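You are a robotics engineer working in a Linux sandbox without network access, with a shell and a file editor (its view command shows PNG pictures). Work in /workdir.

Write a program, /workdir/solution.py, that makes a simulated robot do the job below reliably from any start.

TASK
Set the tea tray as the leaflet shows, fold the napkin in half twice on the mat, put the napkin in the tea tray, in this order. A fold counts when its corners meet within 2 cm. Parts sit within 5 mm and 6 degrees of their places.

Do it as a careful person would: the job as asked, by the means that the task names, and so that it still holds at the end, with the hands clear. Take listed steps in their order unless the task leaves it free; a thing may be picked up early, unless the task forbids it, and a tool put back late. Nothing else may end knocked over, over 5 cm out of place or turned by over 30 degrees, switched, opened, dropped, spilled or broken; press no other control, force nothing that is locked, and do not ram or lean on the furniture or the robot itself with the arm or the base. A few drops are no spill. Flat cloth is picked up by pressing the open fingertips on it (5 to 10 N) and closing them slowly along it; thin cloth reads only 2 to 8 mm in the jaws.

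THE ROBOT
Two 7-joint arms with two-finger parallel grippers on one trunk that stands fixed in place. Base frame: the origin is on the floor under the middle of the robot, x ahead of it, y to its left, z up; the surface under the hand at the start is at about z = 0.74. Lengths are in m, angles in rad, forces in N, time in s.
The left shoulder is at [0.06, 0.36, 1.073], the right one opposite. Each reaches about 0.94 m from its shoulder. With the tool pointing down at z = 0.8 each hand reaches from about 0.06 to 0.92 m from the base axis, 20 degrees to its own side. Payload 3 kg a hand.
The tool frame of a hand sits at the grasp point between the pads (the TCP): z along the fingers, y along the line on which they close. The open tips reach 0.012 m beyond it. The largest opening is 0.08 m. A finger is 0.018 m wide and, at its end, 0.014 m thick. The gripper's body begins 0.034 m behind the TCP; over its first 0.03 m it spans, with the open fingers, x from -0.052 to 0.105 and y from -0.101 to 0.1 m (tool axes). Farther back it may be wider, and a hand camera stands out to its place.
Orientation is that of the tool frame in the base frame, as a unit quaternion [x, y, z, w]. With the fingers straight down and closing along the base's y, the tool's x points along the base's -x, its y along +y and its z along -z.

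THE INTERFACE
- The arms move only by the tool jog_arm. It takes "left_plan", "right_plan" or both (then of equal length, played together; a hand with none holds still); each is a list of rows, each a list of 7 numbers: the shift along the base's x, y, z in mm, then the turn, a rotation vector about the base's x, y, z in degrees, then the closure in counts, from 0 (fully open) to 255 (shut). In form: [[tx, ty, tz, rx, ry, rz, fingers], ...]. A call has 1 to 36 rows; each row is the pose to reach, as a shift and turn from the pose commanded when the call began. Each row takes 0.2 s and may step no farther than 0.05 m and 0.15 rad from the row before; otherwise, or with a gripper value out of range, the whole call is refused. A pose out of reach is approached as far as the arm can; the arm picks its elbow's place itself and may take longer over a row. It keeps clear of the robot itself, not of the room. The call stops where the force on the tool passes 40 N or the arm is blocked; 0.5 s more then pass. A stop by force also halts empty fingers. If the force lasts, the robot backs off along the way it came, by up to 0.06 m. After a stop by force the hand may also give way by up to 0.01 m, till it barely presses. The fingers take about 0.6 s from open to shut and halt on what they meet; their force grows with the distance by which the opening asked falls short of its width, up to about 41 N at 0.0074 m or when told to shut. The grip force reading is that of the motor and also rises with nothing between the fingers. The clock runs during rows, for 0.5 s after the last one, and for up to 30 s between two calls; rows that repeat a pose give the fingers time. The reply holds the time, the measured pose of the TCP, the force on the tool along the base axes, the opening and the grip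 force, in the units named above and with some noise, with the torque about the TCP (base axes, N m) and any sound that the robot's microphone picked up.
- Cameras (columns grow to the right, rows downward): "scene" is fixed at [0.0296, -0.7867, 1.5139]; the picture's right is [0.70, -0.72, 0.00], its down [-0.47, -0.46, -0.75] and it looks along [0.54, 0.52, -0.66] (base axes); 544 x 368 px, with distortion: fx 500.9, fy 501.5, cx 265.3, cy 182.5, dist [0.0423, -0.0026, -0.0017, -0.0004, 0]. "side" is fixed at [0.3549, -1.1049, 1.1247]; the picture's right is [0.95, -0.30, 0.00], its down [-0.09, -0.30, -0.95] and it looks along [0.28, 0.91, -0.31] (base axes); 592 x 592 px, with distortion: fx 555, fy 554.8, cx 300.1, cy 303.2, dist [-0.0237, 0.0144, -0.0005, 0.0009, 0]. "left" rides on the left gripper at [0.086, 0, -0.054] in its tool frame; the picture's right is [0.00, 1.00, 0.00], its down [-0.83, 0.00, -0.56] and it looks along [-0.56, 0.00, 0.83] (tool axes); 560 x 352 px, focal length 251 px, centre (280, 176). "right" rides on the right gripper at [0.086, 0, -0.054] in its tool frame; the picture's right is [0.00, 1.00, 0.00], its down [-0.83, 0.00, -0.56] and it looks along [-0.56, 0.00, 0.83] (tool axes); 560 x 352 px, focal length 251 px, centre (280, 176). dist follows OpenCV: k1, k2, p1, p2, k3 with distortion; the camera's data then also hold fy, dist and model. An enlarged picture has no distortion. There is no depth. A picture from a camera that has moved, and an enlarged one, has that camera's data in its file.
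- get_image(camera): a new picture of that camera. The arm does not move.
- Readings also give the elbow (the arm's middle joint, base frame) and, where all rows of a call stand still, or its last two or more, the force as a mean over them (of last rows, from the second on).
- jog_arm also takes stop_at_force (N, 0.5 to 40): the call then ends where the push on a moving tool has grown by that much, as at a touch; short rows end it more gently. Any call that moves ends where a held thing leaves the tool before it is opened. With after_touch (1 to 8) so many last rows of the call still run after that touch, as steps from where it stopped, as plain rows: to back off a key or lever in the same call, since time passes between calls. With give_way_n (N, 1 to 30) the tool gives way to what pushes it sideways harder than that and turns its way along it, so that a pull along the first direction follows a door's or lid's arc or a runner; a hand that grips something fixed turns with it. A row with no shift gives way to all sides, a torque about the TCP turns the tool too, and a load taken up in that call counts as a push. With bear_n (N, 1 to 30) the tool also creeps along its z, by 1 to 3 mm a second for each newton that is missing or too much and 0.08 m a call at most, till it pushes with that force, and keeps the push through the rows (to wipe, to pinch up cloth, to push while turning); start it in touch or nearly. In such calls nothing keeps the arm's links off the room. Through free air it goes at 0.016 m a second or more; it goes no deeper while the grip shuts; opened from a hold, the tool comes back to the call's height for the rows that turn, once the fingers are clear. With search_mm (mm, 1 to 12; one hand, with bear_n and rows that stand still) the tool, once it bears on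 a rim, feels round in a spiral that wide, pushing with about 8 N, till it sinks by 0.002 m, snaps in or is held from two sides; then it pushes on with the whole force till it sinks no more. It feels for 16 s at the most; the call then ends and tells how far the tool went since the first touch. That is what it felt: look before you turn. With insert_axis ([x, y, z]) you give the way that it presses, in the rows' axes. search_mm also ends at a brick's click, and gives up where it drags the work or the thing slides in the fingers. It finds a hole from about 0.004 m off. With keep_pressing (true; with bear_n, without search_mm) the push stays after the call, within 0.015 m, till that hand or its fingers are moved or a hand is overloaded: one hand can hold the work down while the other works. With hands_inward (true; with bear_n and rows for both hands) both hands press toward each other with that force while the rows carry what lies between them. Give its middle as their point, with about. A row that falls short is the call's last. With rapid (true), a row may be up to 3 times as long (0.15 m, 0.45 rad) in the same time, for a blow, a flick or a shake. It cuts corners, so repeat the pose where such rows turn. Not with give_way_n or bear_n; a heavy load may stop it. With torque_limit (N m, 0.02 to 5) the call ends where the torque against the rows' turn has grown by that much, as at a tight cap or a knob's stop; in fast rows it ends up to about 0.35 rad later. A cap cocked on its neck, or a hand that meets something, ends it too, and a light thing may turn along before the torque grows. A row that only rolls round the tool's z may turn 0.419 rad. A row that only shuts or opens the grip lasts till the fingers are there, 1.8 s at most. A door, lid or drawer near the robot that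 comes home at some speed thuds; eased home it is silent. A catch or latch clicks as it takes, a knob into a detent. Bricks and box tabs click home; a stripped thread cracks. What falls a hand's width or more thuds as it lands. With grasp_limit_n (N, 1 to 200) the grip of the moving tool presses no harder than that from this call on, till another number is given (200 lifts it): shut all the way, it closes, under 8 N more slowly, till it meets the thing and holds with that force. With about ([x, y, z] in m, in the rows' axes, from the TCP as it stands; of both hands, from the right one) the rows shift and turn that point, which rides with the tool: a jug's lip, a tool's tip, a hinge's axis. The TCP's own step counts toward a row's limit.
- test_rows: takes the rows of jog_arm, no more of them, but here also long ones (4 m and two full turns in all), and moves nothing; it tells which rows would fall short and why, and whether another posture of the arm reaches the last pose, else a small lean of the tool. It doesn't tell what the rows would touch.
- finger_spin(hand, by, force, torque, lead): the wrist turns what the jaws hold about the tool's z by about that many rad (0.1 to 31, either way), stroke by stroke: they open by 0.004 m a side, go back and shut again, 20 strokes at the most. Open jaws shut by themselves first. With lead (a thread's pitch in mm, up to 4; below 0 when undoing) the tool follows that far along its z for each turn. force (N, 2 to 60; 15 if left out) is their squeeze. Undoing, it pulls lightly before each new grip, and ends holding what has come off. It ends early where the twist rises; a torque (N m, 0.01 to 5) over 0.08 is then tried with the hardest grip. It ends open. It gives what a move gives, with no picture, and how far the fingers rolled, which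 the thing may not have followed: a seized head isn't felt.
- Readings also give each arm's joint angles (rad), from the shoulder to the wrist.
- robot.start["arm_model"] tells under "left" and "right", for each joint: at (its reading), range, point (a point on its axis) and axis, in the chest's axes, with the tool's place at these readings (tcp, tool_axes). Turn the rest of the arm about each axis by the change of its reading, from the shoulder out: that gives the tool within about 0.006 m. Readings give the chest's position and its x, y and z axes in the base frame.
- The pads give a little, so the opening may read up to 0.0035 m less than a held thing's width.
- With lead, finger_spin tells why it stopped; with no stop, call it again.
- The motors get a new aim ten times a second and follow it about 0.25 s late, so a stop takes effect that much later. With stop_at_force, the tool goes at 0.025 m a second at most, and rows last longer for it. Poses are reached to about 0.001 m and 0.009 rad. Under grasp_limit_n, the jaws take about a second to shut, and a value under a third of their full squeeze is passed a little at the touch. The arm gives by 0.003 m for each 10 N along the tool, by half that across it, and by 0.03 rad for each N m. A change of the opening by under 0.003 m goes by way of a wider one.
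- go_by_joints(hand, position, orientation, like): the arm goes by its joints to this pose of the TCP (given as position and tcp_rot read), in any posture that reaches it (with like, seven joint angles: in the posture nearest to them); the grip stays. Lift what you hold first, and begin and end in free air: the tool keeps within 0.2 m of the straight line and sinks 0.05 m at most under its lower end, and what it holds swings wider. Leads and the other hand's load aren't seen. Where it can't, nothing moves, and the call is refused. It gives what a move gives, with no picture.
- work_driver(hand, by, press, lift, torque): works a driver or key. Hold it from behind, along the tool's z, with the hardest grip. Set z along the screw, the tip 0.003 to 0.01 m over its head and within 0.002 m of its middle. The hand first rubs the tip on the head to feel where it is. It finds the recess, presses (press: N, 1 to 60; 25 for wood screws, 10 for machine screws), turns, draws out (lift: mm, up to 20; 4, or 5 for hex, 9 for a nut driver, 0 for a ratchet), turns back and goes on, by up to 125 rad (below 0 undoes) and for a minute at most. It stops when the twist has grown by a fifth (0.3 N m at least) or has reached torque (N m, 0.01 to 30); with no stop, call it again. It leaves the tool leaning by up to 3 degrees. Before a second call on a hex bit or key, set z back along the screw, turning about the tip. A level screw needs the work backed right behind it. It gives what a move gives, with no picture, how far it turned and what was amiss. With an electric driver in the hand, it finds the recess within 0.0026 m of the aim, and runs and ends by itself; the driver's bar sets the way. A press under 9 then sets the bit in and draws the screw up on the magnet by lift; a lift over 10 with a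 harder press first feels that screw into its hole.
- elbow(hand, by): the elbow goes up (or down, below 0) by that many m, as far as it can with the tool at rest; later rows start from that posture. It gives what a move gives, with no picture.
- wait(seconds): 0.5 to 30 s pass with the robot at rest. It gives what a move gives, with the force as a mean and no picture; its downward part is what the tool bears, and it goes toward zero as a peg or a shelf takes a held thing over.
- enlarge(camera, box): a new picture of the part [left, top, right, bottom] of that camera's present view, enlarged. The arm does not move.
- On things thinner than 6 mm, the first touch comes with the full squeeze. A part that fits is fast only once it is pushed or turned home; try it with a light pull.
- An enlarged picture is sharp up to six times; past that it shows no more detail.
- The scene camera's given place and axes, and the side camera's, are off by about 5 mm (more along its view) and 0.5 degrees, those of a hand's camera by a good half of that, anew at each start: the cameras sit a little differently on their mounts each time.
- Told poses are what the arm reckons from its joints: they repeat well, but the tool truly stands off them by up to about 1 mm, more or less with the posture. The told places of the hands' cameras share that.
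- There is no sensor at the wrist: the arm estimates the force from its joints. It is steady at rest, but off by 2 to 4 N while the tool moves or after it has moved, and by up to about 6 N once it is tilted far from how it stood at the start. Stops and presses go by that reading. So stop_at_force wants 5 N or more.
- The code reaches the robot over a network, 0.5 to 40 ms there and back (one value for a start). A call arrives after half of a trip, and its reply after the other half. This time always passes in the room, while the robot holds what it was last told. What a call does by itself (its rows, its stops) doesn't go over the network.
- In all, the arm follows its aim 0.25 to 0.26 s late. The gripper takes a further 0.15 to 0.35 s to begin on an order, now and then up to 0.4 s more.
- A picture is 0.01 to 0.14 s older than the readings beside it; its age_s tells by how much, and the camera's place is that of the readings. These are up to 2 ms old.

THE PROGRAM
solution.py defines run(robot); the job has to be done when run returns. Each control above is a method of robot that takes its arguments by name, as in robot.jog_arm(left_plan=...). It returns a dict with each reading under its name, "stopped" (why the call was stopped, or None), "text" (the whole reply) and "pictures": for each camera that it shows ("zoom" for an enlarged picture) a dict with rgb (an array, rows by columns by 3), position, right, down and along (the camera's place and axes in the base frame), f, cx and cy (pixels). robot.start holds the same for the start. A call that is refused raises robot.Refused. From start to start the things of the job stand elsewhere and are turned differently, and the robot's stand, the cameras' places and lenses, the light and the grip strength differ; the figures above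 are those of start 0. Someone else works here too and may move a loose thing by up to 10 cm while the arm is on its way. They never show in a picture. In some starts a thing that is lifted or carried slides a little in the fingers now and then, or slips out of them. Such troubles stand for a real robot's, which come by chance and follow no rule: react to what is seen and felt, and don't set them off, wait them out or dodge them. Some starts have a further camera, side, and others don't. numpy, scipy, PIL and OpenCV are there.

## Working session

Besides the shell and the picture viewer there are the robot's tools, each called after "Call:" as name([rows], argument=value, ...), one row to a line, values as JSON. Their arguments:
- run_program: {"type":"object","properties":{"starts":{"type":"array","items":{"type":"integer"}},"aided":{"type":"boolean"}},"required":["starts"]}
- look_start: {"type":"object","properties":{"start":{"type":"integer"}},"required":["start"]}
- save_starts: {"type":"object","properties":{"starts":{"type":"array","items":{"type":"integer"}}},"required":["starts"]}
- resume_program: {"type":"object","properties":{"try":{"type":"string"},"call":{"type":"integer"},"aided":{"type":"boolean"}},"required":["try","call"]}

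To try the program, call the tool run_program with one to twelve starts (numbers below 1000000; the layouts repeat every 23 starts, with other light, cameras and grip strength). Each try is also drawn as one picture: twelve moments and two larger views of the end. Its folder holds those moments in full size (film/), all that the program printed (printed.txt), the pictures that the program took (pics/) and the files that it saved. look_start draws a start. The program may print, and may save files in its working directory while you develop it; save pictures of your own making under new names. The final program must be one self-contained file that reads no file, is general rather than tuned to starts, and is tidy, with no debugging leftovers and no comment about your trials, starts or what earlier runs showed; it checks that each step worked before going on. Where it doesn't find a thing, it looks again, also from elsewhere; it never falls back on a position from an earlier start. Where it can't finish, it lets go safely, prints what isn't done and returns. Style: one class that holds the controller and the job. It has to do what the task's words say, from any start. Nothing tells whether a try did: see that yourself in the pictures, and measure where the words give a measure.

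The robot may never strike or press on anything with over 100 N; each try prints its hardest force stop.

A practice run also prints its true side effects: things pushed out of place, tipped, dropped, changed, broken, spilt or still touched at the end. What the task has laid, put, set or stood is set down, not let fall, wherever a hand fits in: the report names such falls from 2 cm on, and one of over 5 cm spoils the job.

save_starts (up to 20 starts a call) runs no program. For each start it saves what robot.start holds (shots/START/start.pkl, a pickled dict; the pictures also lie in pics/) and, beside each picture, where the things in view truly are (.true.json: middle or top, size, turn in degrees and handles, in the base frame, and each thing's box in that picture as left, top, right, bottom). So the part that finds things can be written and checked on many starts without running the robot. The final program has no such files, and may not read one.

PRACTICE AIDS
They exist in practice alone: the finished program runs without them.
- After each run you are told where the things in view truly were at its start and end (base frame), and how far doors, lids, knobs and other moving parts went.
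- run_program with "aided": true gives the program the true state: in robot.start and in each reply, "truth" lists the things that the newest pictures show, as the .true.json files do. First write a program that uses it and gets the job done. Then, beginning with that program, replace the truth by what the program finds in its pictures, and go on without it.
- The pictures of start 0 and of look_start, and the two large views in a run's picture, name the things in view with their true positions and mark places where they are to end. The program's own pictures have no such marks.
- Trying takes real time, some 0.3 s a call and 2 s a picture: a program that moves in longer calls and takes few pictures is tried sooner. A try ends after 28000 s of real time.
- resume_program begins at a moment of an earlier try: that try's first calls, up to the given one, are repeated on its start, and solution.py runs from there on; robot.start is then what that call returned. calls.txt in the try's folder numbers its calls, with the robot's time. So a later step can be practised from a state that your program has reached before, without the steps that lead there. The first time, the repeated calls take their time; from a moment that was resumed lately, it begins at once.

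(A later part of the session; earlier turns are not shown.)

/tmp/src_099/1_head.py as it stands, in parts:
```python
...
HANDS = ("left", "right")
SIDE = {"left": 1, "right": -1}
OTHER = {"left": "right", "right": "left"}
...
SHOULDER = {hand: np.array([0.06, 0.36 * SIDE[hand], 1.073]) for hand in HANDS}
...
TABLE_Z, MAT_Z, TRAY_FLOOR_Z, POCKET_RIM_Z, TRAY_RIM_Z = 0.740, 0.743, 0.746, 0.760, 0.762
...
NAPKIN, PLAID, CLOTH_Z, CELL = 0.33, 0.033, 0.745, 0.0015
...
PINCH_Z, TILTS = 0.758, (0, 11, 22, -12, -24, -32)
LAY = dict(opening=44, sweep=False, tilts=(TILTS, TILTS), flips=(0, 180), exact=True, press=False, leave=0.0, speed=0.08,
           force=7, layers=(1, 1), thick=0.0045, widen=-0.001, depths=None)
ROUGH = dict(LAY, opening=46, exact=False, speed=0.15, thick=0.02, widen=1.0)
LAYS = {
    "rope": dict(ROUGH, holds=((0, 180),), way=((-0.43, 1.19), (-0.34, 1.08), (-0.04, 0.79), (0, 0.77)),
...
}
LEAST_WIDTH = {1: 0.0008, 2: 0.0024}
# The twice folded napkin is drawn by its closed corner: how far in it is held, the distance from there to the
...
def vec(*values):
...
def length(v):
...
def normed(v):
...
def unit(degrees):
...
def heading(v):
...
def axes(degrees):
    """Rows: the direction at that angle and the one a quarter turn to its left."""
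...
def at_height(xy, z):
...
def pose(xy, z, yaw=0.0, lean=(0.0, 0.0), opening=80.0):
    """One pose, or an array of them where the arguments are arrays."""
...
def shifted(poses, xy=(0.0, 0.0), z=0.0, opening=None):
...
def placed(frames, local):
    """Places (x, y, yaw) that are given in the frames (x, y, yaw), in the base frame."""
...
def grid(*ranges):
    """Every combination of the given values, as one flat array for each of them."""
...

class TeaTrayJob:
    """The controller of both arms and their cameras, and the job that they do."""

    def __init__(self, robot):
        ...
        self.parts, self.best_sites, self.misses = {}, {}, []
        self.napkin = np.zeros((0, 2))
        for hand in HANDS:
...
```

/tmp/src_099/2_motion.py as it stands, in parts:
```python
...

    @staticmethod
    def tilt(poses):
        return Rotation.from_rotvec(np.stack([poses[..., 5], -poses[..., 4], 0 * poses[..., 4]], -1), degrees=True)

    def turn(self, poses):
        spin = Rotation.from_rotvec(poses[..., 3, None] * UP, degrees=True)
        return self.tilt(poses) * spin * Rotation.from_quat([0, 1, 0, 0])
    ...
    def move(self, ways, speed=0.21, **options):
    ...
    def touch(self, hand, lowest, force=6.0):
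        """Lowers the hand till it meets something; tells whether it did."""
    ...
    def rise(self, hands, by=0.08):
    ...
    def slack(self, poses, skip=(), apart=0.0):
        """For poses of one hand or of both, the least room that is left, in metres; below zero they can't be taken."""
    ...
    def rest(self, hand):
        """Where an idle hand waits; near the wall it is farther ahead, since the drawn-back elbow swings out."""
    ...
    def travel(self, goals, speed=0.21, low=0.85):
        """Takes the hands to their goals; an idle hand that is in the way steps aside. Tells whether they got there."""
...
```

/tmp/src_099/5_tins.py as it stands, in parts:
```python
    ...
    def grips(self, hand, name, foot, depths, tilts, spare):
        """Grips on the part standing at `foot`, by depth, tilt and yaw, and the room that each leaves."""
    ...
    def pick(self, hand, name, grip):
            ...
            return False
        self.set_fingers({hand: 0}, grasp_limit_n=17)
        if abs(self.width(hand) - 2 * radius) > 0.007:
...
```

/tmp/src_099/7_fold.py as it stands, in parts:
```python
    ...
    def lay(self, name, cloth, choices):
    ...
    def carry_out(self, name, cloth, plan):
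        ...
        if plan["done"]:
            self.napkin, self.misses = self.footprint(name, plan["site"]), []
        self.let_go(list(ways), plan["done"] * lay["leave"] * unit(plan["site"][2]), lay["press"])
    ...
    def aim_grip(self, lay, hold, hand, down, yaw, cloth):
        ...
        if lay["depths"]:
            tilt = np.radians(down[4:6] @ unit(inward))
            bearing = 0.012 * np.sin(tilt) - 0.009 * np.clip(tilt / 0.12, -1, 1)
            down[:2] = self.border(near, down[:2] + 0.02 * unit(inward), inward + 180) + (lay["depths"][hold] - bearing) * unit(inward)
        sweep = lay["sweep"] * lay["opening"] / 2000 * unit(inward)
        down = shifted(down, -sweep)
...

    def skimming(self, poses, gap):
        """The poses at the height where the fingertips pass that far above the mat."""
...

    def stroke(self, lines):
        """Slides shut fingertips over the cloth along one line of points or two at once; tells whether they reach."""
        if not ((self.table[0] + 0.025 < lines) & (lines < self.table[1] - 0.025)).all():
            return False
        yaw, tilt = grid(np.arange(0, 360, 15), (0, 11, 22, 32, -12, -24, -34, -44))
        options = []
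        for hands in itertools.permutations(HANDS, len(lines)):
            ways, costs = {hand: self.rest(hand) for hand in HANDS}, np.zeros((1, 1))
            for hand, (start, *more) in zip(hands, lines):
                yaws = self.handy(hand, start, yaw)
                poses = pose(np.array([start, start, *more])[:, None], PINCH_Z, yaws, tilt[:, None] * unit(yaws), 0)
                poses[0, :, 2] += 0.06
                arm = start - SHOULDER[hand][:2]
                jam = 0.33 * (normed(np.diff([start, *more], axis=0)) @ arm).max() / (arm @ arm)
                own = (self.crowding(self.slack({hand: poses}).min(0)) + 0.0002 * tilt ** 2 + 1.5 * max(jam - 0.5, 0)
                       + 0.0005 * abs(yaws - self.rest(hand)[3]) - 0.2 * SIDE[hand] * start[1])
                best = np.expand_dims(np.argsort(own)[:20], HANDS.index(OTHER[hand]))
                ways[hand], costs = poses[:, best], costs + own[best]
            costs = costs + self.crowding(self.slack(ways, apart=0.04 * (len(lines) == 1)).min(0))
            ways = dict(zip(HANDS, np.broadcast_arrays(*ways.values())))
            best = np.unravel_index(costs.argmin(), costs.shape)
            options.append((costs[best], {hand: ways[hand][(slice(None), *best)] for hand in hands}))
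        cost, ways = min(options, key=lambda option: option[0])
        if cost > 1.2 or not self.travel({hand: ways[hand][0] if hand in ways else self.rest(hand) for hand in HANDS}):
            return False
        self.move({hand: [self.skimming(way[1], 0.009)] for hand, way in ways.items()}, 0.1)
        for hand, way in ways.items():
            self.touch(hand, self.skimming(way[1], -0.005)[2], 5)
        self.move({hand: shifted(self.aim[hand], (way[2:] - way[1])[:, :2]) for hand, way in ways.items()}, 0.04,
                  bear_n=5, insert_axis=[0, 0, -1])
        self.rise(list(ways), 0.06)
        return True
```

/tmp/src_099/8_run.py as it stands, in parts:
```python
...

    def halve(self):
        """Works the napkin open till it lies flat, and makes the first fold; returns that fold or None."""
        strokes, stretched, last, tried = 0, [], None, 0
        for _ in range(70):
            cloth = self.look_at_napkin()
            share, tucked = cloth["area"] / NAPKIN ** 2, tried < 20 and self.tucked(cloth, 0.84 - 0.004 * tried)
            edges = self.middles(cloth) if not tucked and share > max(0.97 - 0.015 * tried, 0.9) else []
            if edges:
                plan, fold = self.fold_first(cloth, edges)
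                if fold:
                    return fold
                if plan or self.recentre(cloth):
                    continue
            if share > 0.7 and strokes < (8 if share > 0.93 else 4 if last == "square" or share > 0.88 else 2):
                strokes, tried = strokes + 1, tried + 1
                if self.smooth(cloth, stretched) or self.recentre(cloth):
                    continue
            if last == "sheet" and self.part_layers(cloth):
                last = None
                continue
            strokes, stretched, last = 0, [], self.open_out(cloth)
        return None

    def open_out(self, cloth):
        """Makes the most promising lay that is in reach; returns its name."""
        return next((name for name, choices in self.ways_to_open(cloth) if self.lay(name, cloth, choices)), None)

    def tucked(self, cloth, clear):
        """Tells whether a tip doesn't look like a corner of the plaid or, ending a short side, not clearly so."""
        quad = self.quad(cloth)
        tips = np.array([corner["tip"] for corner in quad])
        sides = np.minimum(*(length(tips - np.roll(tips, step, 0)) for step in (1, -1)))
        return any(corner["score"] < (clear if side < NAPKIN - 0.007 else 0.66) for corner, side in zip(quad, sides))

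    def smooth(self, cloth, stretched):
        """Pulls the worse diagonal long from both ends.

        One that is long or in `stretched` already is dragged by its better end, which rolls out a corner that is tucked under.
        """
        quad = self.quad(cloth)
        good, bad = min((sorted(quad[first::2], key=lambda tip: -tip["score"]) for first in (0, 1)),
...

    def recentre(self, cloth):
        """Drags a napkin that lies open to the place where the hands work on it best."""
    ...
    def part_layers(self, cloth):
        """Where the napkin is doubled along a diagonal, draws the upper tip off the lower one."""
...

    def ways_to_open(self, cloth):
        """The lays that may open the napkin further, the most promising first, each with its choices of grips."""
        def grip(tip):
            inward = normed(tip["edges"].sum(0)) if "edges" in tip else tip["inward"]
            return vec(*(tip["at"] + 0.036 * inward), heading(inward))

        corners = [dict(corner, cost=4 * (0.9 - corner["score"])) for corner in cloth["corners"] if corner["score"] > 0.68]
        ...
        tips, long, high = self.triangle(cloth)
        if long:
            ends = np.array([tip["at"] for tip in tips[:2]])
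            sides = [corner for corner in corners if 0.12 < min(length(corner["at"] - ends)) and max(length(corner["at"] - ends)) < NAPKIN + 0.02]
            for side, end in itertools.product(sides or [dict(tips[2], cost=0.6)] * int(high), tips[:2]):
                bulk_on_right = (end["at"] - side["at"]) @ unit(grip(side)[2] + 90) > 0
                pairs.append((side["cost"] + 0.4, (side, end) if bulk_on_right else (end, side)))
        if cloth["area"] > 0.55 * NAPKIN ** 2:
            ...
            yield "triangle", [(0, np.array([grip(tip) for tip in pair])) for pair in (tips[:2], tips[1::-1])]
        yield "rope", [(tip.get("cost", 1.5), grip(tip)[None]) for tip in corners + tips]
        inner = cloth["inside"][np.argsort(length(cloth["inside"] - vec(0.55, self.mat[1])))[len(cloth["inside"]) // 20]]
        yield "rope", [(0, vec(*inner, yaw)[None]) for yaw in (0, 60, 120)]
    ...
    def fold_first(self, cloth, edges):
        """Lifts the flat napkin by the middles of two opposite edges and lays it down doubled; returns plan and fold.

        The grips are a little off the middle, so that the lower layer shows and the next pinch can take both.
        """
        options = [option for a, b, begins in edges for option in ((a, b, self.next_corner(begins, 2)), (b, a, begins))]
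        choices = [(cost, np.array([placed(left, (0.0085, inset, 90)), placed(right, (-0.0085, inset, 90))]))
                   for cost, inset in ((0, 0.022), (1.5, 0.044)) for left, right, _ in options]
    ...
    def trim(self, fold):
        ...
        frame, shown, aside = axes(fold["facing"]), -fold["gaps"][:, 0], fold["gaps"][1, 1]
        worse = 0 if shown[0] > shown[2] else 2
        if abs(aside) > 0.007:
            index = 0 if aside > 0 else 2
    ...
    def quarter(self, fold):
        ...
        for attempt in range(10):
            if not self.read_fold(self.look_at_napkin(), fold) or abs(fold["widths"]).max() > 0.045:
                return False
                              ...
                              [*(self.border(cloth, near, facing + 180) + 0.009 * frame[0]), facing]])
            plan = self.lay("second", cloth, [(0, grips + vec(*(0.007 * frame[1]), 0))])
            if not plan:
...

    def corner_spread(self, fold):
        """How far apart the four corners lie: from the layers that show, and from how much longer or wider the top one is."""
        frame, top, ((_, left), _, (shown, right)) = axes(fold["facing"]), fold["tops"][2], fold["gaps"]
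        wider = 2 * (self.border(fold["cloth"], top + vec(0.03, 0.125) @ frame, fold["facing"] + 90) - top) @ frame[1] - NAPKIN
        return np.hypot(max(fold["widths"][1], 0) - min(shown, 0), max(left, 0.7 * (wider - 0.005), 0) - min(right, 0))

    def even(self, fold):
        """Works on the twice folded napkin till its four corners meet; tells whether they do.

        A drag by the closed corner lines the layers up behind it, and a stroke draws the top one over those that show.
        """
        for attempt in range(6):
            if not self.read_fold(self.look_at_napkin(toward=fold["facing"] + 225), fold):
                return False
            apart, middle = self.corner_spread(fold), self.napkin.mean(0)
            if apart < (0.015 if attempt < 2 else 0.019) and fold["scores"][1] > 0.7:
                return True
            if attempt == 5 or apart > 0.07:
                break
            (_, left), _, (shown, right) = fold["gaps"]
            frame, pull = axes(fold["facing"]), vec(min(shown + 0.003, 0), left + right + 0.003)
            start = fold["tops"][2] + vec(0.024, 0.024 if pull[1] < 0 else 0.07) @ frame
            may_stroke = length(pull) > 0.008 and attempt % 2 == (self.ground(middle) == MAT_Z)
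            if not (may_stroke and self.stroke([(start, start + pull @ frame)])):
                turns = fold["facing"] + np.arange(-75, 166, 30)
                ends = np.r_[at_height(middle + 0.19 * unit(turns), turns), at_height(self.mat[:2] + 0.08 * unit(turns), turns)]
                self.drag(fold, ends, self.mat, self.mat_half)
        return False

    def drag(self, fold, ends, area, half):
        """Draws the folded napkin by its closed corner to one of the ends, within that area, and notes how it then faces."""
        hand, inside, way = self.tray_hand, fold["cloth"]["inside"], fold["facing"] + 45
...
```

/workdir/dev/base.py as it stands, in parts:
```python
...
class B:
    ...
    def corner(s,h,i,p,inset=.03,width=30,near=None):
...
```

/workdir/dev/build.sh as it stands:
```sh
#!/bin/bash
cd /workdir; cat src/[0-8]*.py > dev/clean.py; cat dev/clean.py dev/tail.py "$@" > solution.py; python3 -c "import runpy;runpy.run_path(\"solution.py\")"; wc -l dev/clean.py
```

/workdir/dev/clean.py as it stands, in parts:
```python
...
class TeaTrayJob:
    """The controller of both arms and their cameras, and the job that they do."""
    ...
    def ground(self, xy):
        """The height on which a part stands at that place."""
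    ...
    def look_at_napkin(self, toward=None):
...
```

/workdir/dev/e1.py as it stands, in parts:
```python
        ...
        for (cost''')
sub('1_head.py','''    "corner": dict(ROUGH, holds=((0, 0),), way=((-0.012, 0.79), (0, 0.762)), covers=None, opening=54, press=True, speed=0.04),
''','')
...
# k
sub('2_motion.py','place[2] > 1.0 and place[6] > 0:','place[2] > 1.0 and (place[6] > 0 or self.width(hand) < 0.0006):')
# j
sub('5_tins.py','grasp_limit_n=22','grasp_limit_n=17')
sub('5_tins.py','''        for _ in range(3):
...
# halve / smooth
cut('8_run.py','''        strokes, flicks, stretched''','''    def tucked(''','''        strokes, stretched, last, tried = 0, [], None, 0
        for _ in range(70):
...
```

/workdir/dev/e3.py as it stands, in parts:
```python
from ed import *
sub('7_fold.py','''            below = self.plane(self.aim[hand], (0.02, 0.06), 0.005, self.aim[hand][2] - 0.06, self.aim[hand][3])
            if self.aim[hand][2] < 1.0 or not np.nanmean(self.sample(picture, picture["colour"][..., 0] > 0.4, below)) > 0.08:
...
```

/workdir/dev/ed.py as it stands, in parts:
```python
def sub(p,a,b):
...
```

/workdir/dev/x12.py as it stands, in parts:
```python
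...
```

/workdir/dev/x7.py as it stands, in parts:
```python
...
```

```bash
cd /workdir/dev; cat > e103.py <<'E'
from ed import *
sub('5_tins.py','grasp_limit_n=17','grasp_limit_n=27')
# lays
cut('1_head.py','LAYS = {','LEAST_WIDTH','''# A napkin that hangs by two corners brushes the mat with its hem before it lands, which turns tucked corners out.
BRUSHED = ((-0.35, 1.08), (-0.27, 1.015), (-0.13, 1.04), (-0.13, 1.09), (-0.35, 1.09), (-0.35, 1.07), (-0.19, 0.995), (0, 0.77))
LAYS = {
    "rope": dict(ROUGH, holds=((0, 180),), way=((-0.43, 1.19), (-0.34, 1.08), (-0.04, 0.79), (0, 0.77)),
                 covers=(-0.43, 0.03, 0.07), then=("triangle", (0, 0, 180), (-0.39, 0, 0))),
    "triangle": dict(ROUGH, holds=((0.185, -90), (-0.185, 90)), way=((-0.27, 1.01), (-0.2, 0.94), (0, 0.77)),
                     covers=(-0.22, 0.01, 0.21), then=("sheet", (-0.19, 0, 0), (0, 0.185, -90))),
    "sheet": dict(ROUGH, holds=((0.125, -135), (-0.125, 135)), way=BRUSHED,
                  press=True, covers=(-0.29, 0.03, 0.165), then=("first", (-0.13, 0.143, -90), (-0.13, -0.143, 90))),
    "square": dict(ROUGH, holds=((0.138, -90), (-0.138, 90)), way=BRUSHED,
                   press=True, opening=40, widen=0.006, covers=(-0.3, 0.025, 0.165), speed=0.12,
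                   then=("first", (-0.14, 0.143, -90), (-0.14, -0.143, 90))),
    "first": dict(LAY, holds=((0.142, -90), (-0.142, 90)), way=((-0.215, 0.95), (-0.19, 0.915), (-0.115, 0.86), (0, 0.765)),
                  widen=0.003, covers=(-0.16, 0.01, 0.165), then=("second", (0, 0, 180), (-0.153, 0, 0))),
    "second": dict(LAY, holds=((0.079, -90), (-0.079, 90)), way=((-0.22, 0.93), (-0.17, 0.89), (-0.045, 0.785), (0, 0.77)),
                   covers=(-0.16, 0.01, 0.085), then=("drag", (-0.024, 0.056, 135)), leave=0.012, speed=0.07, flips=(0,),
                   tilts=((12, 4, -4, -12, 20), (16, 21, 11, 8)), depths=(0.008, 0.0045), layers=(1, 2), thick=0.006),
    "drag": dict(LAY, holds=((0, 90),), covers=(-0.15, 0, 0.06), opening=50, sweep=True, force=11, leave=0.036, speed=0.07, thick=0.008),
}
''')
sub('2_motion.py','self.napkin = np.zeros((0, 2))','self.napkin = np.zeros((0, 2))') if False else None
sub('1_head.py','self.napkin = np.zeros((0, 2))','self.napkin, self.left_at = np.zeros((0, 2)), np.zeros(2)') if 'class TeaTrayJob' in open('/workdir/src/1_head.py').read() else sub('2_motion.py','self.napkin = np.zeros((0, 2))','self.napkin, self.left_at = np.zeros((0, 2)), np.zeros(2)')
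sub('7_fold.py','self.napkin, self.misses = self.footprint(name, plan["site"]), []','self.napkin, self.left_at, self.misses = self.footprint(name, plan["site"]), plan["site"][:2], []')
# strokes
cut('7_fold.py','    def stroke(self, lines):',None,'''    def stroke(self, lines):
        """Slides shut fingertips over the cloth along one line of points or two at once; tells whether they reach.

        They bear on it between the last two points. Between any before those they skim it, which lays a standing flap over.
        """
        lines = np.array(lines)
        if not ((self.table[0] + 0.025 < lines) & (lines < self.table[1] - 0.025)).all():
            return False
        yaw, tilt = grid(np.arange(0, 360, 15), (0, 11, 22, 32, -12, -24, -34, -44))
        options = []
        for hands in itertools.permutations(HANDS, len(lines)):
            ways, costs = {hand: self.rest(hand) for hand in HANDS}, np.zeros((1, 1))
            for hand, line in zip(hands, lines):
                yaws = self.handy(hand, line[0], yaw)
                places = np.r_[line[:1], line][:, None] - self.bearing(tilt)[:, None] * unit(yaws)
                poses = pose(places, PINCH_Z, yaws, tilt[:, None] * unit(yaws), 0)
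                poses[0, :, 2] += 0.06
                arm = line[-2] - SHOULDER[hand][:2]
                jam = 0.33 * normed(line[-1] - line[-2]) @ arm / (arm @ arm)
                own = (self.crowding(self.slack({hand: poses}).min(0)) + 0.0002 * tilt ** 2 + 1.5 * max(jam - 0.5, 0)
                       + 0.0005 * abs(yaws - self.rest(hand)[3]) - 0.2 * SIDE[hand] * line[0, 1])
                best = np.expand_dims(np.argsort(own)[:20], HANDS.index(OTHER[hand]))
                ways[hand], costs = poses[:, best], costs + own[best]
            costs = costs + self.crowding(self.slack(ways, apart=0.04 * (len(lines) == 1)).min(0))
            ways = dict(zip(HANDS, np.broadcast_arrays(*ways.values())))
            best = np.unravel_index(costs.argmin(), costs.shape)
            options.append((costs[best], {hand: ways[hand][(slice(None), *best)] for hand in hands}))
        cost, ways = min(options, key=lambda option: option[0])
        if cost > 1.2 or not self.travel({hand: ways[hand][0] if hand in ways else self.rest(hand) for hand in HANDS}):
            return False
        self.move({hand: [self.skimming(way[1], 0.009)] for hand, way in ways.items()}, 0.1)
        if lines.shape[1] > 2:
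            self.move({hand: [*self.skimming(way[1:-2], 0.0035), *self.skimming(way[-3:-1], 0.011)] for hand, way in ways.items()}, 0.05)
        for hand, way in ways.items():
            self.touch(hand, self.skimming(way[-2], -0.005)[2], 5)
        self.move({hand: [shifted(self.aim[hand], (way[-1] - way[-2])[:2])] for hand, way in ways.items()}, 0.04,
                  bear_n=5, insert_axis=[0, 0, -1])
        self.rise(list(ways), 0.06)
        return True

''')
sub('7_fold.py','''            tilt = np.radians(down[4:6] @ unit(inward))
            bearing = 0.012 * np.sin(tilt) - 0.009 * np.clip(tilt / 0.12, -1, 1)
            down[:2] = self.border(near, down[:2] + 0.02 * unit(inward), inward + 180) + (lay["depths"][hold] - bearing) * unit(inward)
''','''            depth = lay["depths"][hold] - self.bearing(down[4:6] @ unit(inward))
            down[:2] = self.border(near, down[:2] + 0.02 * unit(inward), inward + 180) + depth * unit(inward)
''')
sub('7_fold.py','''    def skimming(self, poses, gap):''','''    @staticmethod
    def bearing(tilt):
        """How far ahead of the TCP fingertips that lean by that many degrees bear on the mat."""
        return 0.012 * np.sin(np.radians(tilt)) - 0.009 * np.clip(tilt / 7, -1, 1)

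    def skimming(self, poses, gap):''')
cut('8_run.py','    def halve(self):','    def recentre','''    def halve(self):
        """Works the napkin open till it lies flat, and makes the first fold; returns that fold or None."""
        strokes, stretched, last, tried = 0, [], None, 0
        for _ in range(70):
            cloth = self.look_at_napkin()
            share, tucked = cloth["area"] / NAPKIN ** 2, tried < 30 and self.tucked(cloth, 0.85 - 0.003 * tried)
            edges = self.middles(cloth) if not tucked and share > max(0.995 - 0.005 * tried, 0.93) else []
            if edges:
                plan, fold = self.fold_first(cloth, edges)
                if fold:
                    return fold
                if plan or self.recentre(cloth):
                    continue
            if share > 0.7 and strokes < (5 if share > 0.93 else 3 if last == "square" or share > 0.88 else 1):
                strokes, tried = strokes + 1, tried + 1
                if self.smooth(cloth, stretched) or self.recentre(cloth):
                    continue
            if last in ("triangle", "sheet") and self.part_layers(cloth):
                last = None
                continue
            strokes, stretched, last = 0, [], self.open_out(cloth, last == "rope")
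        return None

    def open_out(self, cloth, roped=False):
        """Makes the most promising lay that is in reach; returns its name."""
        return next((name for name, choices in self.ways_to_open(cloth, roped) if self.lay(name, cloth, choices)), None)

    def tucked(self, cloth, clear):
        """Tells whether a tip doesn't look like a corner of the plaid or, ending a short side, not clearly so."""
        quad = self.quad(cloth)
        tips = np.array([corner["tip"] for corner in quad])
        sides = np.minimum(*(length(tips - np.roll(tips, step, 0)) for step in (1, -1)))
        return any(corner["score"] < (clear if side < NAPKIN - 0.007 else 0.66) for corner, side in zip(quad, sides))

    @staticmethod
    def far_end(cloth, way):
        """The middle of the napkin's farthest end in that direction."""
        depths = cloth["inside"] @ way
        end = cloth["inside"][depths > depths.max() - 0.005].mean(0)
        return end + (depths.max() - end @ way) * way

    def smooth(self, cloth, stretched):
        """Pulls the worse diagonal long from both ends, and lays over what stands up at them.

        One that is in `stretched` already is dragged by its better end, which rolls out a corner that is tucked under.
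        """
        def line(tip, out, pull):
            if tip["score"] > 0.85:
                return tip["at"] + 0.022 * tip["inward"] + vec(0, 0, 0, pull)[:, None] * out
            return self.far_end(cloth, out) + vec(-0.045, 0.014, -0.012, pull - 0.012)[:, None] * out

        quad = self.quad(cloth)
        good, bad = min((sorted(quad[first::2], key=lambda tip: -tip["score"]) for first in (0, 1)),
                        key=lambda ends: length(ends[0]["at"] - ends[1]["at"]) + 0.05 * ends[1]["score"])
        way, short = normed(good["at"] - bad["at"]), max(0.467 - length(good["at"] - bad["at"]), 0)
        if sum(abs(way @ done) > 0.7 for done in stretched) != 2:
            pull = short / 2 + 0.008
            options = [[line(good, way, (1 + share) * pull), line(bad, -way, (1 - share) * pull)] for share in (0, -0.7, 1)]
            options += [[line(bad, -way, 2 * pull)]]
        else:
            options = []
        stretched.append(way)
        start, pull = good["at"] + 0.022 * good["inward"], np.clip(2 * short + 0.025, 0.065, 0.1)
        options += [[(start, start + share * pull * unit(heading(way) + turn))] for share in (1, 0.6) for turn in (0, 35, -35)]
        return any(map(self.stroke, options))

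''')
sub('8_run.py','def ways_to_open(self, cloth):','def ways_to_open(self, cloth, roped):')
sub('8_run.py','''each with its choices of grips."""
        def grip(tip):''','''each with its choices of grips.

        The end of a rope that hung lowest is a corner, while the end by which it was held may be none.
        """
        def grip(tip):''')
sub('8_run.py','''        if long:
            ends = np.array([tip["at"] for tip in tips[:2]])
            sides = [corner for corner in corners if 0.12 < min(length(corner["at"] - ends)) and max(length(corner["at"] - ends)) < NAPKIN + 0.02]
            for side, end in itertools.product(sides or [dict(tips[2], cost=0.6)] * int(high), tips[:2]):
''','''        if long:
            ends = np.array([tip["at"] for tip in tips[:2]])
            sides = [corner for corner in corners if corner["score"] > 0.85 * roped
                     and 0.12 < min(length(corner["at"] - ends)) and max(length(corner["at"] - ends)) < NAPKIN + 0.02]
            for side, end in itertools.product(sides or [dict(tips[2], cost=0.6)] * int(high and not roped), tips[:2]):
''')
sub('8_run.py','''        yield "rope", [(tip.get("cost", 1.5), grip(tip)[None]) for tip in corners + tips]
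''','''        held = [roped and length(tip["at"] - self.left_at) < 0.12 for tip in corners + tips]
        yield "rope", [(tip.get("cost", 1.5) + 3.5 * again, grip(tip)[None]) for tip, again in zip(corners + tips, held)]
''')
sub('8_run.py','''        """Lifts the flat napkin by the middles of two opposite edges and lays it down doubled; returns plan and fold.

        The grips are a little off the middle, so that the lower layer shows and the next pinch can take both.
        """''','''        """Lifts the flat napkin by the middles of two opposite edges and lays it down doubled; returns plan and fold."""''')
sub('8_run.py','placed(left, (0.0085, inset, 90)), placed(right, (-0.0085, inset, 90))','placed(left, (0.002, inset, 90)), placed(right, (-0.002, inset, 90))')
sub('8_run.py','0.007 * frame[1]','0.001 * frame[1]')
sub('8_run.py','abs(fold["widths"]).max() > 0.045','abs(fold["widths"]).max() > 0.07')
sub('8_run.py','''        worse = 0 if shown[0] > shown[2] else 2
        if abs(aside) > 0.007:''','''        worse, corners = 0 if shown[0] > shown[2] else 2, fold["tops"][::2] + 0.024 * vec((1, -1), (1, 1)) @ frame
        both = [(start, start + (0.006 - own) * frame[0] + aside * frame[1]) for start, own in zip(corners, shown[::2])]
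        if shown[::2].min() > 0.014 and self.stroke(both):
            return True
        if abs(aside) > 0.007:''')
cut('8_run.py','    def corner_spread','    def drag(','''    def corner_spread(self, fold):
        """How far apart the four corners lie: from the layers that show, and from how much longer or wider the top one is."""
        frame, top, (shown, right) = axes(fold["facing"]), fold["tops"][2], fold["gaps"][2]
        wider = 2 * (self.border(fold["cloth"], top + vec(0.03, 0.125) @ frame, fold["facing"] + 90) - top) @ frame[1] - NAPKIN
        return np.hypot(max(fold["widths"][1], 0) - min(shown, 0), max(0.7 * (wider - 0.005), 0) - min(right, 0))

    def even(self, fold):
        """Works on the twice folded napkin till its four corners meet; tells whether they do.

        A stroke draws the top layer over those that show or back from beyond them, and a drag by the closed corner
        lines the layers up behind it.
        """
        for attempt in range(6):
            if not self.read_fold(self.look_at_napkin(toward=fold["facing"] + 225), fold):
                return False
            apart, middle = self.corner_spread(fold), self.napkin.mean(0)
            if apart < (0.015 if attempt < 2 else 0.018) and fold["scores"][1] > 0.7:
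                return True
            if attempt == 5 or apart > 0.07:
                break
            (shown, right), frame = fold["gaps"][2], axes(fold["facing"])
            pull = vec(shown + 0.003 if shown < -0.008 else 0.7 * max(fold["widths"][1], 0), min(right + 0.002, 0))
            start = fold["tops"][2] + vec(0.024 if pull[0] < 0.004 else 0.07, 0.024) @ frame
            may_stroke = length(pull) > 0.005 and (attempt != 3 or self.ground(middle) != MAT_Z)
            if not (may_stroke and self.stroke([(start, start + pull @ frame)])):
                turns = fold["facing"] + np.arange(-75, 166, 30)
                ends = np.r_[at_height(middle + 0.19 * unit(turns), turns), at_height(self.mat[:2] + 0.08 * unit(turns), turns)]
                self.drag(fold, ends, self.mat, self.mat_half)
        return False

''')
E
python3 e103.py && grep -n left_at ../src/*.py | cut -c1-140; tail -3 ../src/7_fold.py; cat tail.py | head -70 | cut -c1-220; cat pk.py | cut -c1-200
```

```text
../src/1_head.py:156:        self.napkin, self.left_at = np.zeros((0, 2)), np.zeros(2)
../src/7_cloth.py:200:        left_at = shifted(ways[:, :, -1], LAYS["drag"]["leave"] * unit(trails[:, -1, 2]), opening=46)
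../src/7_cloth.py:202:                  + 0.0006 * abs(wanted - yaws).max(-1) ** 2 + self.crowding(self.slack({hand: left_at}), 0.002))
../src/7_fold.py:29:            self.napkin, self.left_at, self.misses = self.footprint(name, plan["site"]), plan["site"][:2], []
../src/8_run.py:132:        held = [roped and length(tip["at"] - self.left_at) < 0.12 for tip in corners + tips]
        self.rise(list(ways), 0.06)
        return True



# ======== development tail
import pickle, traceback, time as _time
np.set_printoptions(precision=4,suppress=True,linewidth=200)
def _log(*a): open('log.txt','a').write(' '.join(map(str,a))+'\n')
def _fmt(v):
    if isinstance(v,np.ndarray): return str(np.round(v,4).tolist()) if v.size<=10 else f'<{v.shape}>'
    if isinstance(v,dict): return f"<fold {v['facing']:.0f}>" if 'facing' in v else f"<plan {v['done']}>" if 'ways' in v else '<pic>' if 'rgb' in v else '<cloth>' if 'layers' in v else '{'+', '.join(f'{k}:{_fmt(x)}' for 
    if isinstance(v,(list,tuple)): return '['+', '.join(map(_fmt,v[:8]))+']'
    if isinstance(v,(float,np.floating)): return f'{v:.4f}'
    return str(v)
_depth=[0]; _T={}; _n=[0]; _stack=[]
def _trace(name):
    f=getattr(TeaTrayJob,name)
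    def g(s,*a,**k):
        _log(f"{s.now['time']:6.1f} #{getattr(s,'_calls',0)} "+'  '*_depth[0]+name,_fmt(a),_fmt(k) if k else ''); _depth[0]+=1; _stack.append(name)
        try: r=f(s,*a,**k)
        finally: _depth[0]-=1; _stack.pop()
        if r is not None: _log('        '+'  '*_depth[0]+'-> '+name,_fmt(r))
        return r
    setattr(TeaTrayJob,name,g)
_call=TeaTrayJob.call
def _call2(s,control,**k):
    r=_call(s,control,**k); s._calls=getattr(s,'_calls',0)+1
    for t in r.get('truth') or []: _T[t['name']+('T' if 'top' in t else '')]=t
    hs=[h for h in HANDS if h+'_plan' in k]
    if control=='jog_arm':
        extra=[l for l in r['text'].split('\n') if not l.startswith(('time','left_','right_','chest','stops so far')) and 'joints allow' not in l and 'hardest press' not in l and 'head pan' not in l and l.strip()]
        if extra or 'bear_n' in k or 'grasp_limit_n' in k:
            _log('          '+'  '*_depth[0]+'.',' '.join(f"{h[0]}{s.now[h+'_position']} F{s.now[h+'_force']} w{s.width(h)} g{s.now[h+'_finger_force']}" for h in hs),' / '.join('touch' if 'as much as' in e else e[:200] f
    return r
TeaTrayJob.call=_call2
_pic=TeaTrayJob.picture
def _pic2(s,hand,around=None):
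    p=_pic(s,hand,around); _n[0]+=1
    name=f"p{_n[0]:03d}_{'_'.join(_stack[-2:])}"
    st={k:v for k,v in s.__dict__.items() if k not in('robot','now','best_sites')}; st['now']={k:v for k,v in s.now.items() if k not in('pictures','truth','arm_model')}
    pickle.dump((dict(p,rgb=p['rgb'].astype(np.uint8),colour=p['colour'].astype(np.float16)),st,dict(_T)),open(name+'.pkl','wb'))
    t=_T.get('napkin'); _log('          '+'  '*_depth[0]+'pic',name,hand,(f"open {t['lies_open']} {t['own_corners']}" if t and CLOTH_LOG else ''))
    return p
TeaTrayJob.picture=_pic2
CLOTH_LOG=False
for _name in 'survey set_tray seat search look_at_tray tray_is_set pick put insert release'.split(): _trace(_name)
def run(robot):
    job=TeaTrayJob(robot)
    try: job.run()
    except Exception as e: _log(''.join(l for l in traceback.format_tb(e.__traceback__) if ', in g\n' not in l)[-900:],repr(e)); print(repr(e))
    _log('END',job.now['time'],'cpu',round(_time.process_time(),1),_fmt(job.parts),_fmt(job.tray))
def _peek(s,tag,at,half=.13):
    r=s.robot.get_image(camera='scene')['pictures']['scene']
    ax=np.array([r['right'],r['down'],r['along']]).T; l=(vec(*at)-vec(*r['position']))@ax; c=l[:2]/l[2]*r['f']+[r['cx'],r['cy']]; h=half/l[2]*r['f']
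    z=s.call('enlarge',camera='scene',box=[int(max(c[0]-h,0)),int(max(c[1]-h,0)),int(min(c[0]+h,543)),int(min(c[1]+h,367))])['pictures']['zoom']
    cv2.imwrite(f'peek_{tag}.png',np.asarray(z['rgb'])[...,::-1]); _log('NOTE',tag,np.array(_T['napkin']['own_corners']).tolist())
```

```bash
cd /workdir/dev; cat > x31.py <<'E'
def _see(s):
    c=s.look_at_napkin(); C=np.array(_T['napkin']['own_corners'])
    _log('NOTE z',(1000*C[:,2]-743).round(),'sides',(1000*length(C[:,:2]-np.roll(C,1,0)[:,:2])).round(),'diag',(1000*length(C[:2,:2]-C[2:,:2])).round()); return c
def _run(s):
    tag=_restore(s); c=_see(s); st=[]
    for i in range(2):
        if ':46' in tag: s.smooth(c,st)
        else: s.open_out(c)
        c=_see(s)
TeaTrayJob.run=_run
CAP=6000
E
cd ..; dev/build.sh dev/c1.py dev/x12.py dev/x7.py dev/states.py dev/x31.py
```

```text
1975 dev/clean.py
```

Call:
resume_program(try="100_start54", call=197, aided=true)

```text
start 54: the program ran to its end; ended at 501 s after 44 calls; force stops 0; side effects: none; picture: runs/103_start54/film.png
truly, at the start (base frame, m): tea tray middle [0.728, 0.393, 0.751], turned -45.0 degrees; tea caddy middle [0.607, -0.414, 0.776], turned -32.0 degrees; sugar tin middle [0.874, -0.491, 0.767], turned 142.0 degrees; milk powder tin middle [0.726, -0.421, 0.765], turned -179.0 degrees; enamel cup middle [0.675, -0.512, 0.771], turned -76.0 degrees; napkin middle [0.714, -0.093, 0.761], its own corners [[0.746, -0.165, 0.747], [0.746, -0.072, 0.744], [0.695, -0.044, 0.787], [0.662, -0.191, 0.744]], 28% lying open; mat top [0.73, -0.095, 0.743], turned 90.0 degrees; tea tray top [0.701, 0.42, 0.746], turned -45.0 degrees; tea tray leaflet middle [0.388, 0.068, 0.873], turned 92.0 degrees
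truly, at the end (base frame, m): tea tray middle [0.728, 0.393, 0.751], turned -45.0 degrees; tea caddy middle [0.872, 0.389, 0.782], turned -32.0 degrees; sugar tin middle [0.827, 0.342, 0.773], turned 120.0 degrees; milk powder tin middle [0.781, 0.296, 0.771], turned -179.0 degrees; enamel cup middle [0.735, 0.248, 0.777], turned -78.0 degrees; napkin middle [0.638, -0.045, 0.745], its own corners [[0.827, 0.066, 0.752], [0.532, 0.144, 0.741], [0.469, -0.155, 0.741], [0.72, -0.216, 0.744]], 88% lying open; mat top [0.73, -0.095, 0.743], turned 90.0 degrees; tea tray top [0.701, 0.42, 0.746], turned -45.0 degrees; tea tray leaflet middle [0.387, 0.068, 0.873], turned 92.0 degrees
```

```bash
cd /workdir/dev; grep -E 'LOOK|NOTE|PLAN|stopped|Error|pinch F' ../runs/103_start54/log.txt | cut -c1-170; ls ../runs/103_start54/*.pkl | xargs -n1 basename | tr '\n' ' '; cat looks.py | head -30
```

```text
 386.5 #199   LOOK p1 area 1.00 0.97 0.95 0.89 0.65 [315 327 328 335] [459 464]
NOTE z [ 1. -2. -2.  1.] sides [317. 329. 328. 315.] diag [459. 453.]
           PLAN square cost 0.46 site [0.8077, -0.033, 0.1352] l [0.796 0.111] -92>-90 t0 L11 r [ 0.8   -0.157] 91>90 t0 L0
 435.2 #214   LOOK p4 area 0.94 0.83 0.91 0.87 0.67 [333 286 332 302] [436 452]
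NOTE z [11.  0. -2.  5.] sides [289. 292. 334. 303.] diag [430. 430.]
           PLAN square cost 0.82 site [0.5528, -0.0636, 180.1352] r [ 0.535 -0.162] -95>-90 t-32 L37 l [0.556 0.122] -95>-90 t0 L44
          -> pinch False
 501.1 #241   LOOK p7 area 0.91 0.68 0.40 0.40 0.40 [299 303 307 280] [422 419]
NOTE z [ 9. -2. -2.  1.] sides [302. 305. 306. 258.] diag [421. 406.]
p001_look.pkl p002_lay.pkl p003_lay.pkl p004_look.pkl p005_lay.pkl p006_lay.pkl p007_look.pkl from pv import *
def view(f,res=.0016):
    J,p,T=load(f); t=T.get('napkin'); c=np.array(t['centre'][:2]) if t else (J.napkin.min(0)+J.napkin.max(0))/2; cl=J.flatten(p,c,.4)
    m=J.blobs((cl['layers'][...,0]>.5)&(J.room(at_height(cl['points'],.78),['tray'])>.004))[0]; J.describe(cl,ndimage.binary_fill_holes(m))
    return J,p,t,cl,draw(J,p,cl,t,half=(.21,.25),res=res)[0]
if __name__=='__main__':
    run,cols=sys.argv[1],int(sys.argv[2]); ims=[];lab=[]
    for a in sys.argv[3:]:
        s,_,ns=a.partition(':')
        fs=[find(run,s,n) for n in ns.split(',')] if ns and '-' not in ns else sorted(glob.glob(f'/workdir/runs/{run}_start{s}/p*look.pkl'))
        if '-' in ns: i,j=ns.split('-'); fs=fs[int(i or 0):int(j) if j else None]
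        for f in fs:
            try: J,p,t,cl,im=view(f,1.6/1000*cols/5)
            except Exception as e: print(f,e); continue
            ims.append(im); lab.append(f"{s} {f.split('/')[-1][:4]} {cl['area']/.33**2:.2f}")
    mont(ims,cols,'/workdir/dev/a.png',1,lab)
```

```bash
cd /workdir/dev; python3 looks.py 103 3 54:1,4,7; grep -vE 'pic p' ../runs/103_start54/log.txt | sed -n 8,22p | cut -c1-210
```

```text
          -> offset [0.0004, -0.0012]
 394.6 #202   offset [<cloth>, <cloth>, [0.8001, -0.1573], False] 
          -> offset [0.0004, 0.0012]
 394.6 #202   pinch [{left:<cloth>, right:<cloth>}, 7] 
              . l[0.7962, 0.1101, 0.757] F[0.7, -0.6, -0.3] w0.04 g0.0 touch
              . r[0.8008, -0.1562, 0.7569] F[-1.4, 0.9, 0.8] w0.0398 g0.0 touch
              . l[0.797, 0.1092, 0.7566] F[-1.2, -1.0, 6.6] w0.0024 g30.6 r[0.8013, -0.1561, 0.7568] F[1.4, 0.8, 6.5] w0.0078 g29.0 
          -> pinch True
 420.8 #209   let_go [[left, right], [0.0, 0.0], True] 
        -> lay <plan True>
 435.2 #214   LOOK p4 area 0.94 0.83 0.91 0.87 0.67 [333 286 332 302] [436 452]
           FOLD  dists [289, 292, 303, 334, 430, 430]  open 0.91 mid [0.683, -0.036]
NOTE z [11.  0. -2.  5.] sides [289. 292. 334. 303.] diag [430. 430.]
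 435.2 #214 lay [square, <cloth>, [[0.6653, [[0.7877, -0.1839, 178.5768], [0.5354, -0.1623, -4.1489]]], [0.7729, [[0.7948, 0.1011, 265.0467], [0.7877, -0.1839, 85.125]]], [0.4606, [[0.556, 0.1218, -4.1489], [0.
           PLAN square cost 0.82 site [0.5528, -0.0636, 180.1352] r [ 0.535 -0.162] -95>-90 t-32 L37 l [0.556 0.122] -95>-90 t0 L44
```

View /workdir/dev/a.png

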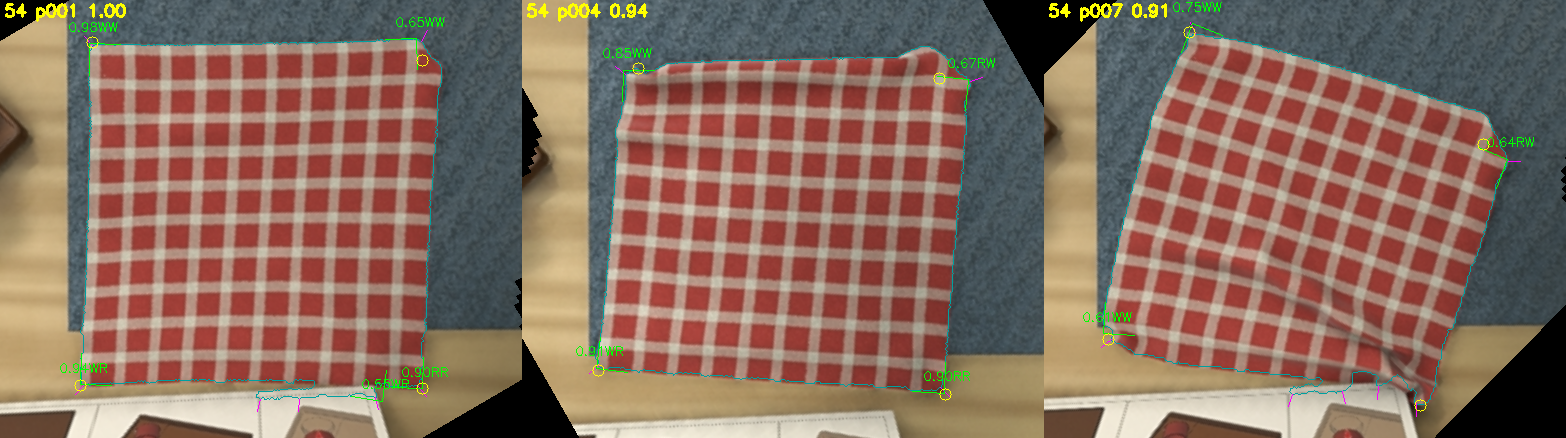

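```bash
cd /workdir/dev; cat x29.py | cut -c1-220; grep NOTE ../runs/101_start54/log.txt ../runs/102_start54/log.txt | cut -c1-200; python3 flap2.py 2>&1 | grep -vE '^\s+\w+\[[0-9, ]+\] y[-0-9]+ *$' | cut -c1-150 | head -70
```

```text
../runs/101_start54/log.txt:NOTE rim [ 0.8135 -0.1924] score 0.66 true [-12.  -2.] z 1 sides [315. 317. 453.]
../runs/101_start54/log.txt:NOTE slide right 0.0 [ 0.8107 -0.1895  0.758  45.      0.      0.      0.    ]
../runs/101_start54/log.txt:NOTE rim [ 0.815 -0.17 ] score 0.4 true [-16. -18.] z 8 sides [302. 304. 434.]
../runs/101_start54/log.txt:NOTE slide right 0.05 [ 0.8143 -0.1595  0.758  45.      7.7782  7.7782  0.    ]
../runs/101_start54/log.txt:NOTE rim [ 0.8263 -0.2017] score 0.65 true [-20.  -5.] z 4 sides [306. 306. 437.]
../runs/102_start54/log.txt:NOTE rim [ 0.8143 -0.1917] score 0.4 true [-12.  -3.] z 1 sides [315. 317. 453.]
../runs/102_start54/log.txt:NOTE a [[0.835, 0.102, 0.744], [0.501, 0.132, 0.741], [0.523, -0.203, 0.741], [0.782, -0.171, 0.748]]
../runs/102_start54/log.txt:NOTE b [[0.849, 0.073, 0.744], [0.523, 0.105, 0.741], [0.553, -0.225, 0.744], [0.797, -0.193, 0.782]]
../runs/102_start54/log.txt:NOTE c [[0.879, 0.017, 0.744], [0.556, 0.066, 0.744], [0.611, -0.259, 0.744], [0.818, -0.214, 0.842]]
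../runs/102_start54/log.txt:NOTE d [[0.879, 0.017, 0.744], [0.556, 0.065, 0.744], [0.612, -0.259, 0.744], [0.798, -0.193, 0.808]]
../runs/102_start54/log.txt:NOTE e [[0.88, 0.017, 0.744], [0.556, 0.065, 0.744], [0.612, -0.259, 0.744], [0.777, -0.171, 0.792]]
../runs/102_start54/log.txt:NOTE f [[0.88, 0.016, 0.744], [0.556, 0.065, 0.744], [0.615, -0.26, 0.744], [0.757, -0.149, 0.779]]
../runs/102_start54/log.txt:NOTE g [[0.88, 0.015, 0.744], [0.556, 0.065, 0.744], [0.617, -0.259, 0.748], [0.745, -0.123, 0.76]]
../runs/102_start54/log.txt:NOTE rim [ 0.7557 -0.1794] score 0.4 true [-40.  30.] z 16 sides [187. 192. 274.]
../runs/102_start54/log.txt:NOTE h [[0.88, 0.009, 0.744], [0.556, 0.065, 0.744], [0.617, -0.263, 0.745], [0.748, -0.13, 0.759]]
/098_start0 
/098_start1 
   sheet[0, 1] y180 0Ho3,3Tu26 3Tu12 0Ho3,3Tu13 3Tu12 0Ho3,3To14 3Tu11 3Tu12 3Tu11 3Tu12 3Tu10 
   square[0, 1] y180 3Tu13 3Tu7 3Tu14 3Tu12 3Tu13 3To17 3To14 3Tu10 . 3Tu8 3Tu12 3Tu2 .
098_start13 
   sheet[1, 2] y180 3Tu22 2Hu-6,3Tu21 3Tu19 3Tu19 3Tu21 3Tu21 3Tu21 3Tu20 
098_start17 
   sheet[0, 1] y180 1Hu9 . . 1Ho10 1Ho2 1Ho3 . 
/098_start2 
   sheet[0, 1] y180 1Hu1,3To18 1Hu1,3To18 3To20 3To20 3To21 3To30 3To29 3To27 3To18 2To4,3To16 3To15 3To16 3To15 3To17 
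   sheet[1, 3] y180 3Ho13 3Ho19 2To4,3Ho11 3Ho12 3Ho13 2To5,3Ho9 3Ho8 3Ho5 3Ho6 3Ho4 
098_start21 
   sheet[1, 2] y180 0To4,1Hu8 1Hu-4 . 1Ho17 1Ho16 1Ho5 1Ho7 1Ho4 
/098_start3 
   sheet[1, 2] y345 0Tu7,1Hu3 . . 2Ho-1 . 
/098_start4 
   sheet[1, 2] y180 . 2Hu-10 2Hu-7 2Hu-10 2Hu-9 2Hu-8 0To4 
/098_start5 
   sheet[0, 1] y180 2To3,3To4 
   sheet[0, 1] y180 1Hu25,2Tu8 
   square[0, 1] y180 0Hu9,1Hu2,2Tu6 1Hu2,2Tu8 1Hu4,2Tu11 1Hu4,2Tu11 1Hu3,2Tu11 1Hu4,2Tu10,3To4 2Tu10,3To4
/098_start6 
/098_start8 
   sheet[0, 1] y180 0Hu28 0Hu15 . 
   sheet[0, 2] y0 2Hu11 . 2Hu2 2Hu-2 1To4 
   sheet[0, 3] y0 3Ho2 . 
   sheet[0, 1] y0 0Ho6,1Hu-1 . 
/098_start9 
   sheet[1, 2] y180 0To5,1Hu16,2Hu0,3To5 0To4,2Hu-1,3To5 0To3 
100_start46 
   sheet[0, 3] y180 0Ho8,2Tu19,3Ho26 0Ho6,2Tu13,3Ho24 3Ho25 0Ho4,1To4,3Ho19 3Ho20 3Ho21 3Ho23 3Ho22 
   square[2, 3] y-0 2Ho5,3Ho12 3Ho22 
   square[2, 3] y-0 3Ho20 0To4,1To4,3Ho22 1To5,3Ho20 3Ho24 0To4,3Ho24 0Tu-2,3Ho22 
100_start47 
100_start48 
100_start49 
   square[2, 3] y75 2Hu-6 . . 
   square[1, 2] y180 2Hu1,3Tu7 3Tu12 3Tu12 3Tu5 
100_start50 
100_start52 
   sheet[0, 3] y180 0Ho6 . 0Ho3
100_start54 
   sheet[0, 1] y180 3Tu23 3Tu13 3Tu12 3Tu12 1Hu5,2Tu5,3Tu10 2Tu13,3Tu12 2Tu6,3Tu10 2Tu-6,3Tu10 
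   sheet[1, 2] y180 1Hu-4,3Tu13 3Tu11 3Tu12 3Tu13 3Tu11 2Hu-6,3Tu11 2Hu-7,3Tu11 3Tu12 2Hu-11,3Tu12 
   square[0, 3] y0 3Hu12 3Hu9 2Tu-10 2Tu1 . 
   sheet[0, 2] y0 2Ho31,3Tu7 2Hu7 . 
   sheet[0, 2] y180 3To26
100_start55 
   sheet[1, 2] y180 1Hu15,2Hu-9 1Hu0 . . 
   sheet[0, 3] y180 1Tu20 1Tu1 1Tu3 1Tu2 0Hu4,1Tu2 .
100_start56 
   sheet[0, 3] y180 1To17 1To5 1To10 1To16 1To13
100_start58 
   square[0, 1] y-0 1Ho19,2Tu22 1Ho5,2Tu26 2To7 1Hu8,2To4 
   sheet[0, 1] y15 0Ho4,1Hu0,3To18 0Ho4,1Hu0,3To12 1Hu0,3To15 3To12 2To9,3To12 
   sheet[0, 1] y15 1Hu-1,3To10 2To6,3To12
100_start63 
   square[1, 2] y-0 3Tu12 3Tu10 3Tu12 . 3Tu-1 . 3Tu4 
   square[0, 3] y180 3Hu5 3Hu10 3Hu8 3Hu7 3Hu0 3Hu1
100_start65 
   square[0, 1] y15 2Tu4 . 0Hu-10 . 
   sheet[2, 3] y195 2Ho-1,3Hu-2 3Hu-2 . . . . cat: x29.py: No such file or directory
```

```bash
cd /workdir/dev; ls ../runs/102_start54/ | tr '\n' ' '; python3 - <<'E'
import cv2,numpy as np
ims=[cv2.imread(f'/workdir/runs/102_start54/peek_{t}.png') for t in 'abcd']
print([i.shape for i in ims])
ims=[cv2.resize(i,(400,400*i.shape[0]//i.shape[1])) for i in ims]; h=min(i.shape[0] for i in ims)
cv2.imwrite('a.png',np.hstack([i[:h] for i in ims]))
E
```

```text
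calls.txt film film.png log.txt p001_look.pkl p002_look.pkl peek_a.png peek_b.png peek_c.png peek_d.png peek_e.png peek_f.png peek_g.png peek_h.png pics printed.txt solution.py [(371, 544, 3), (371, 544, 3), (371, 544, 3), (371, 544, 3)]
```

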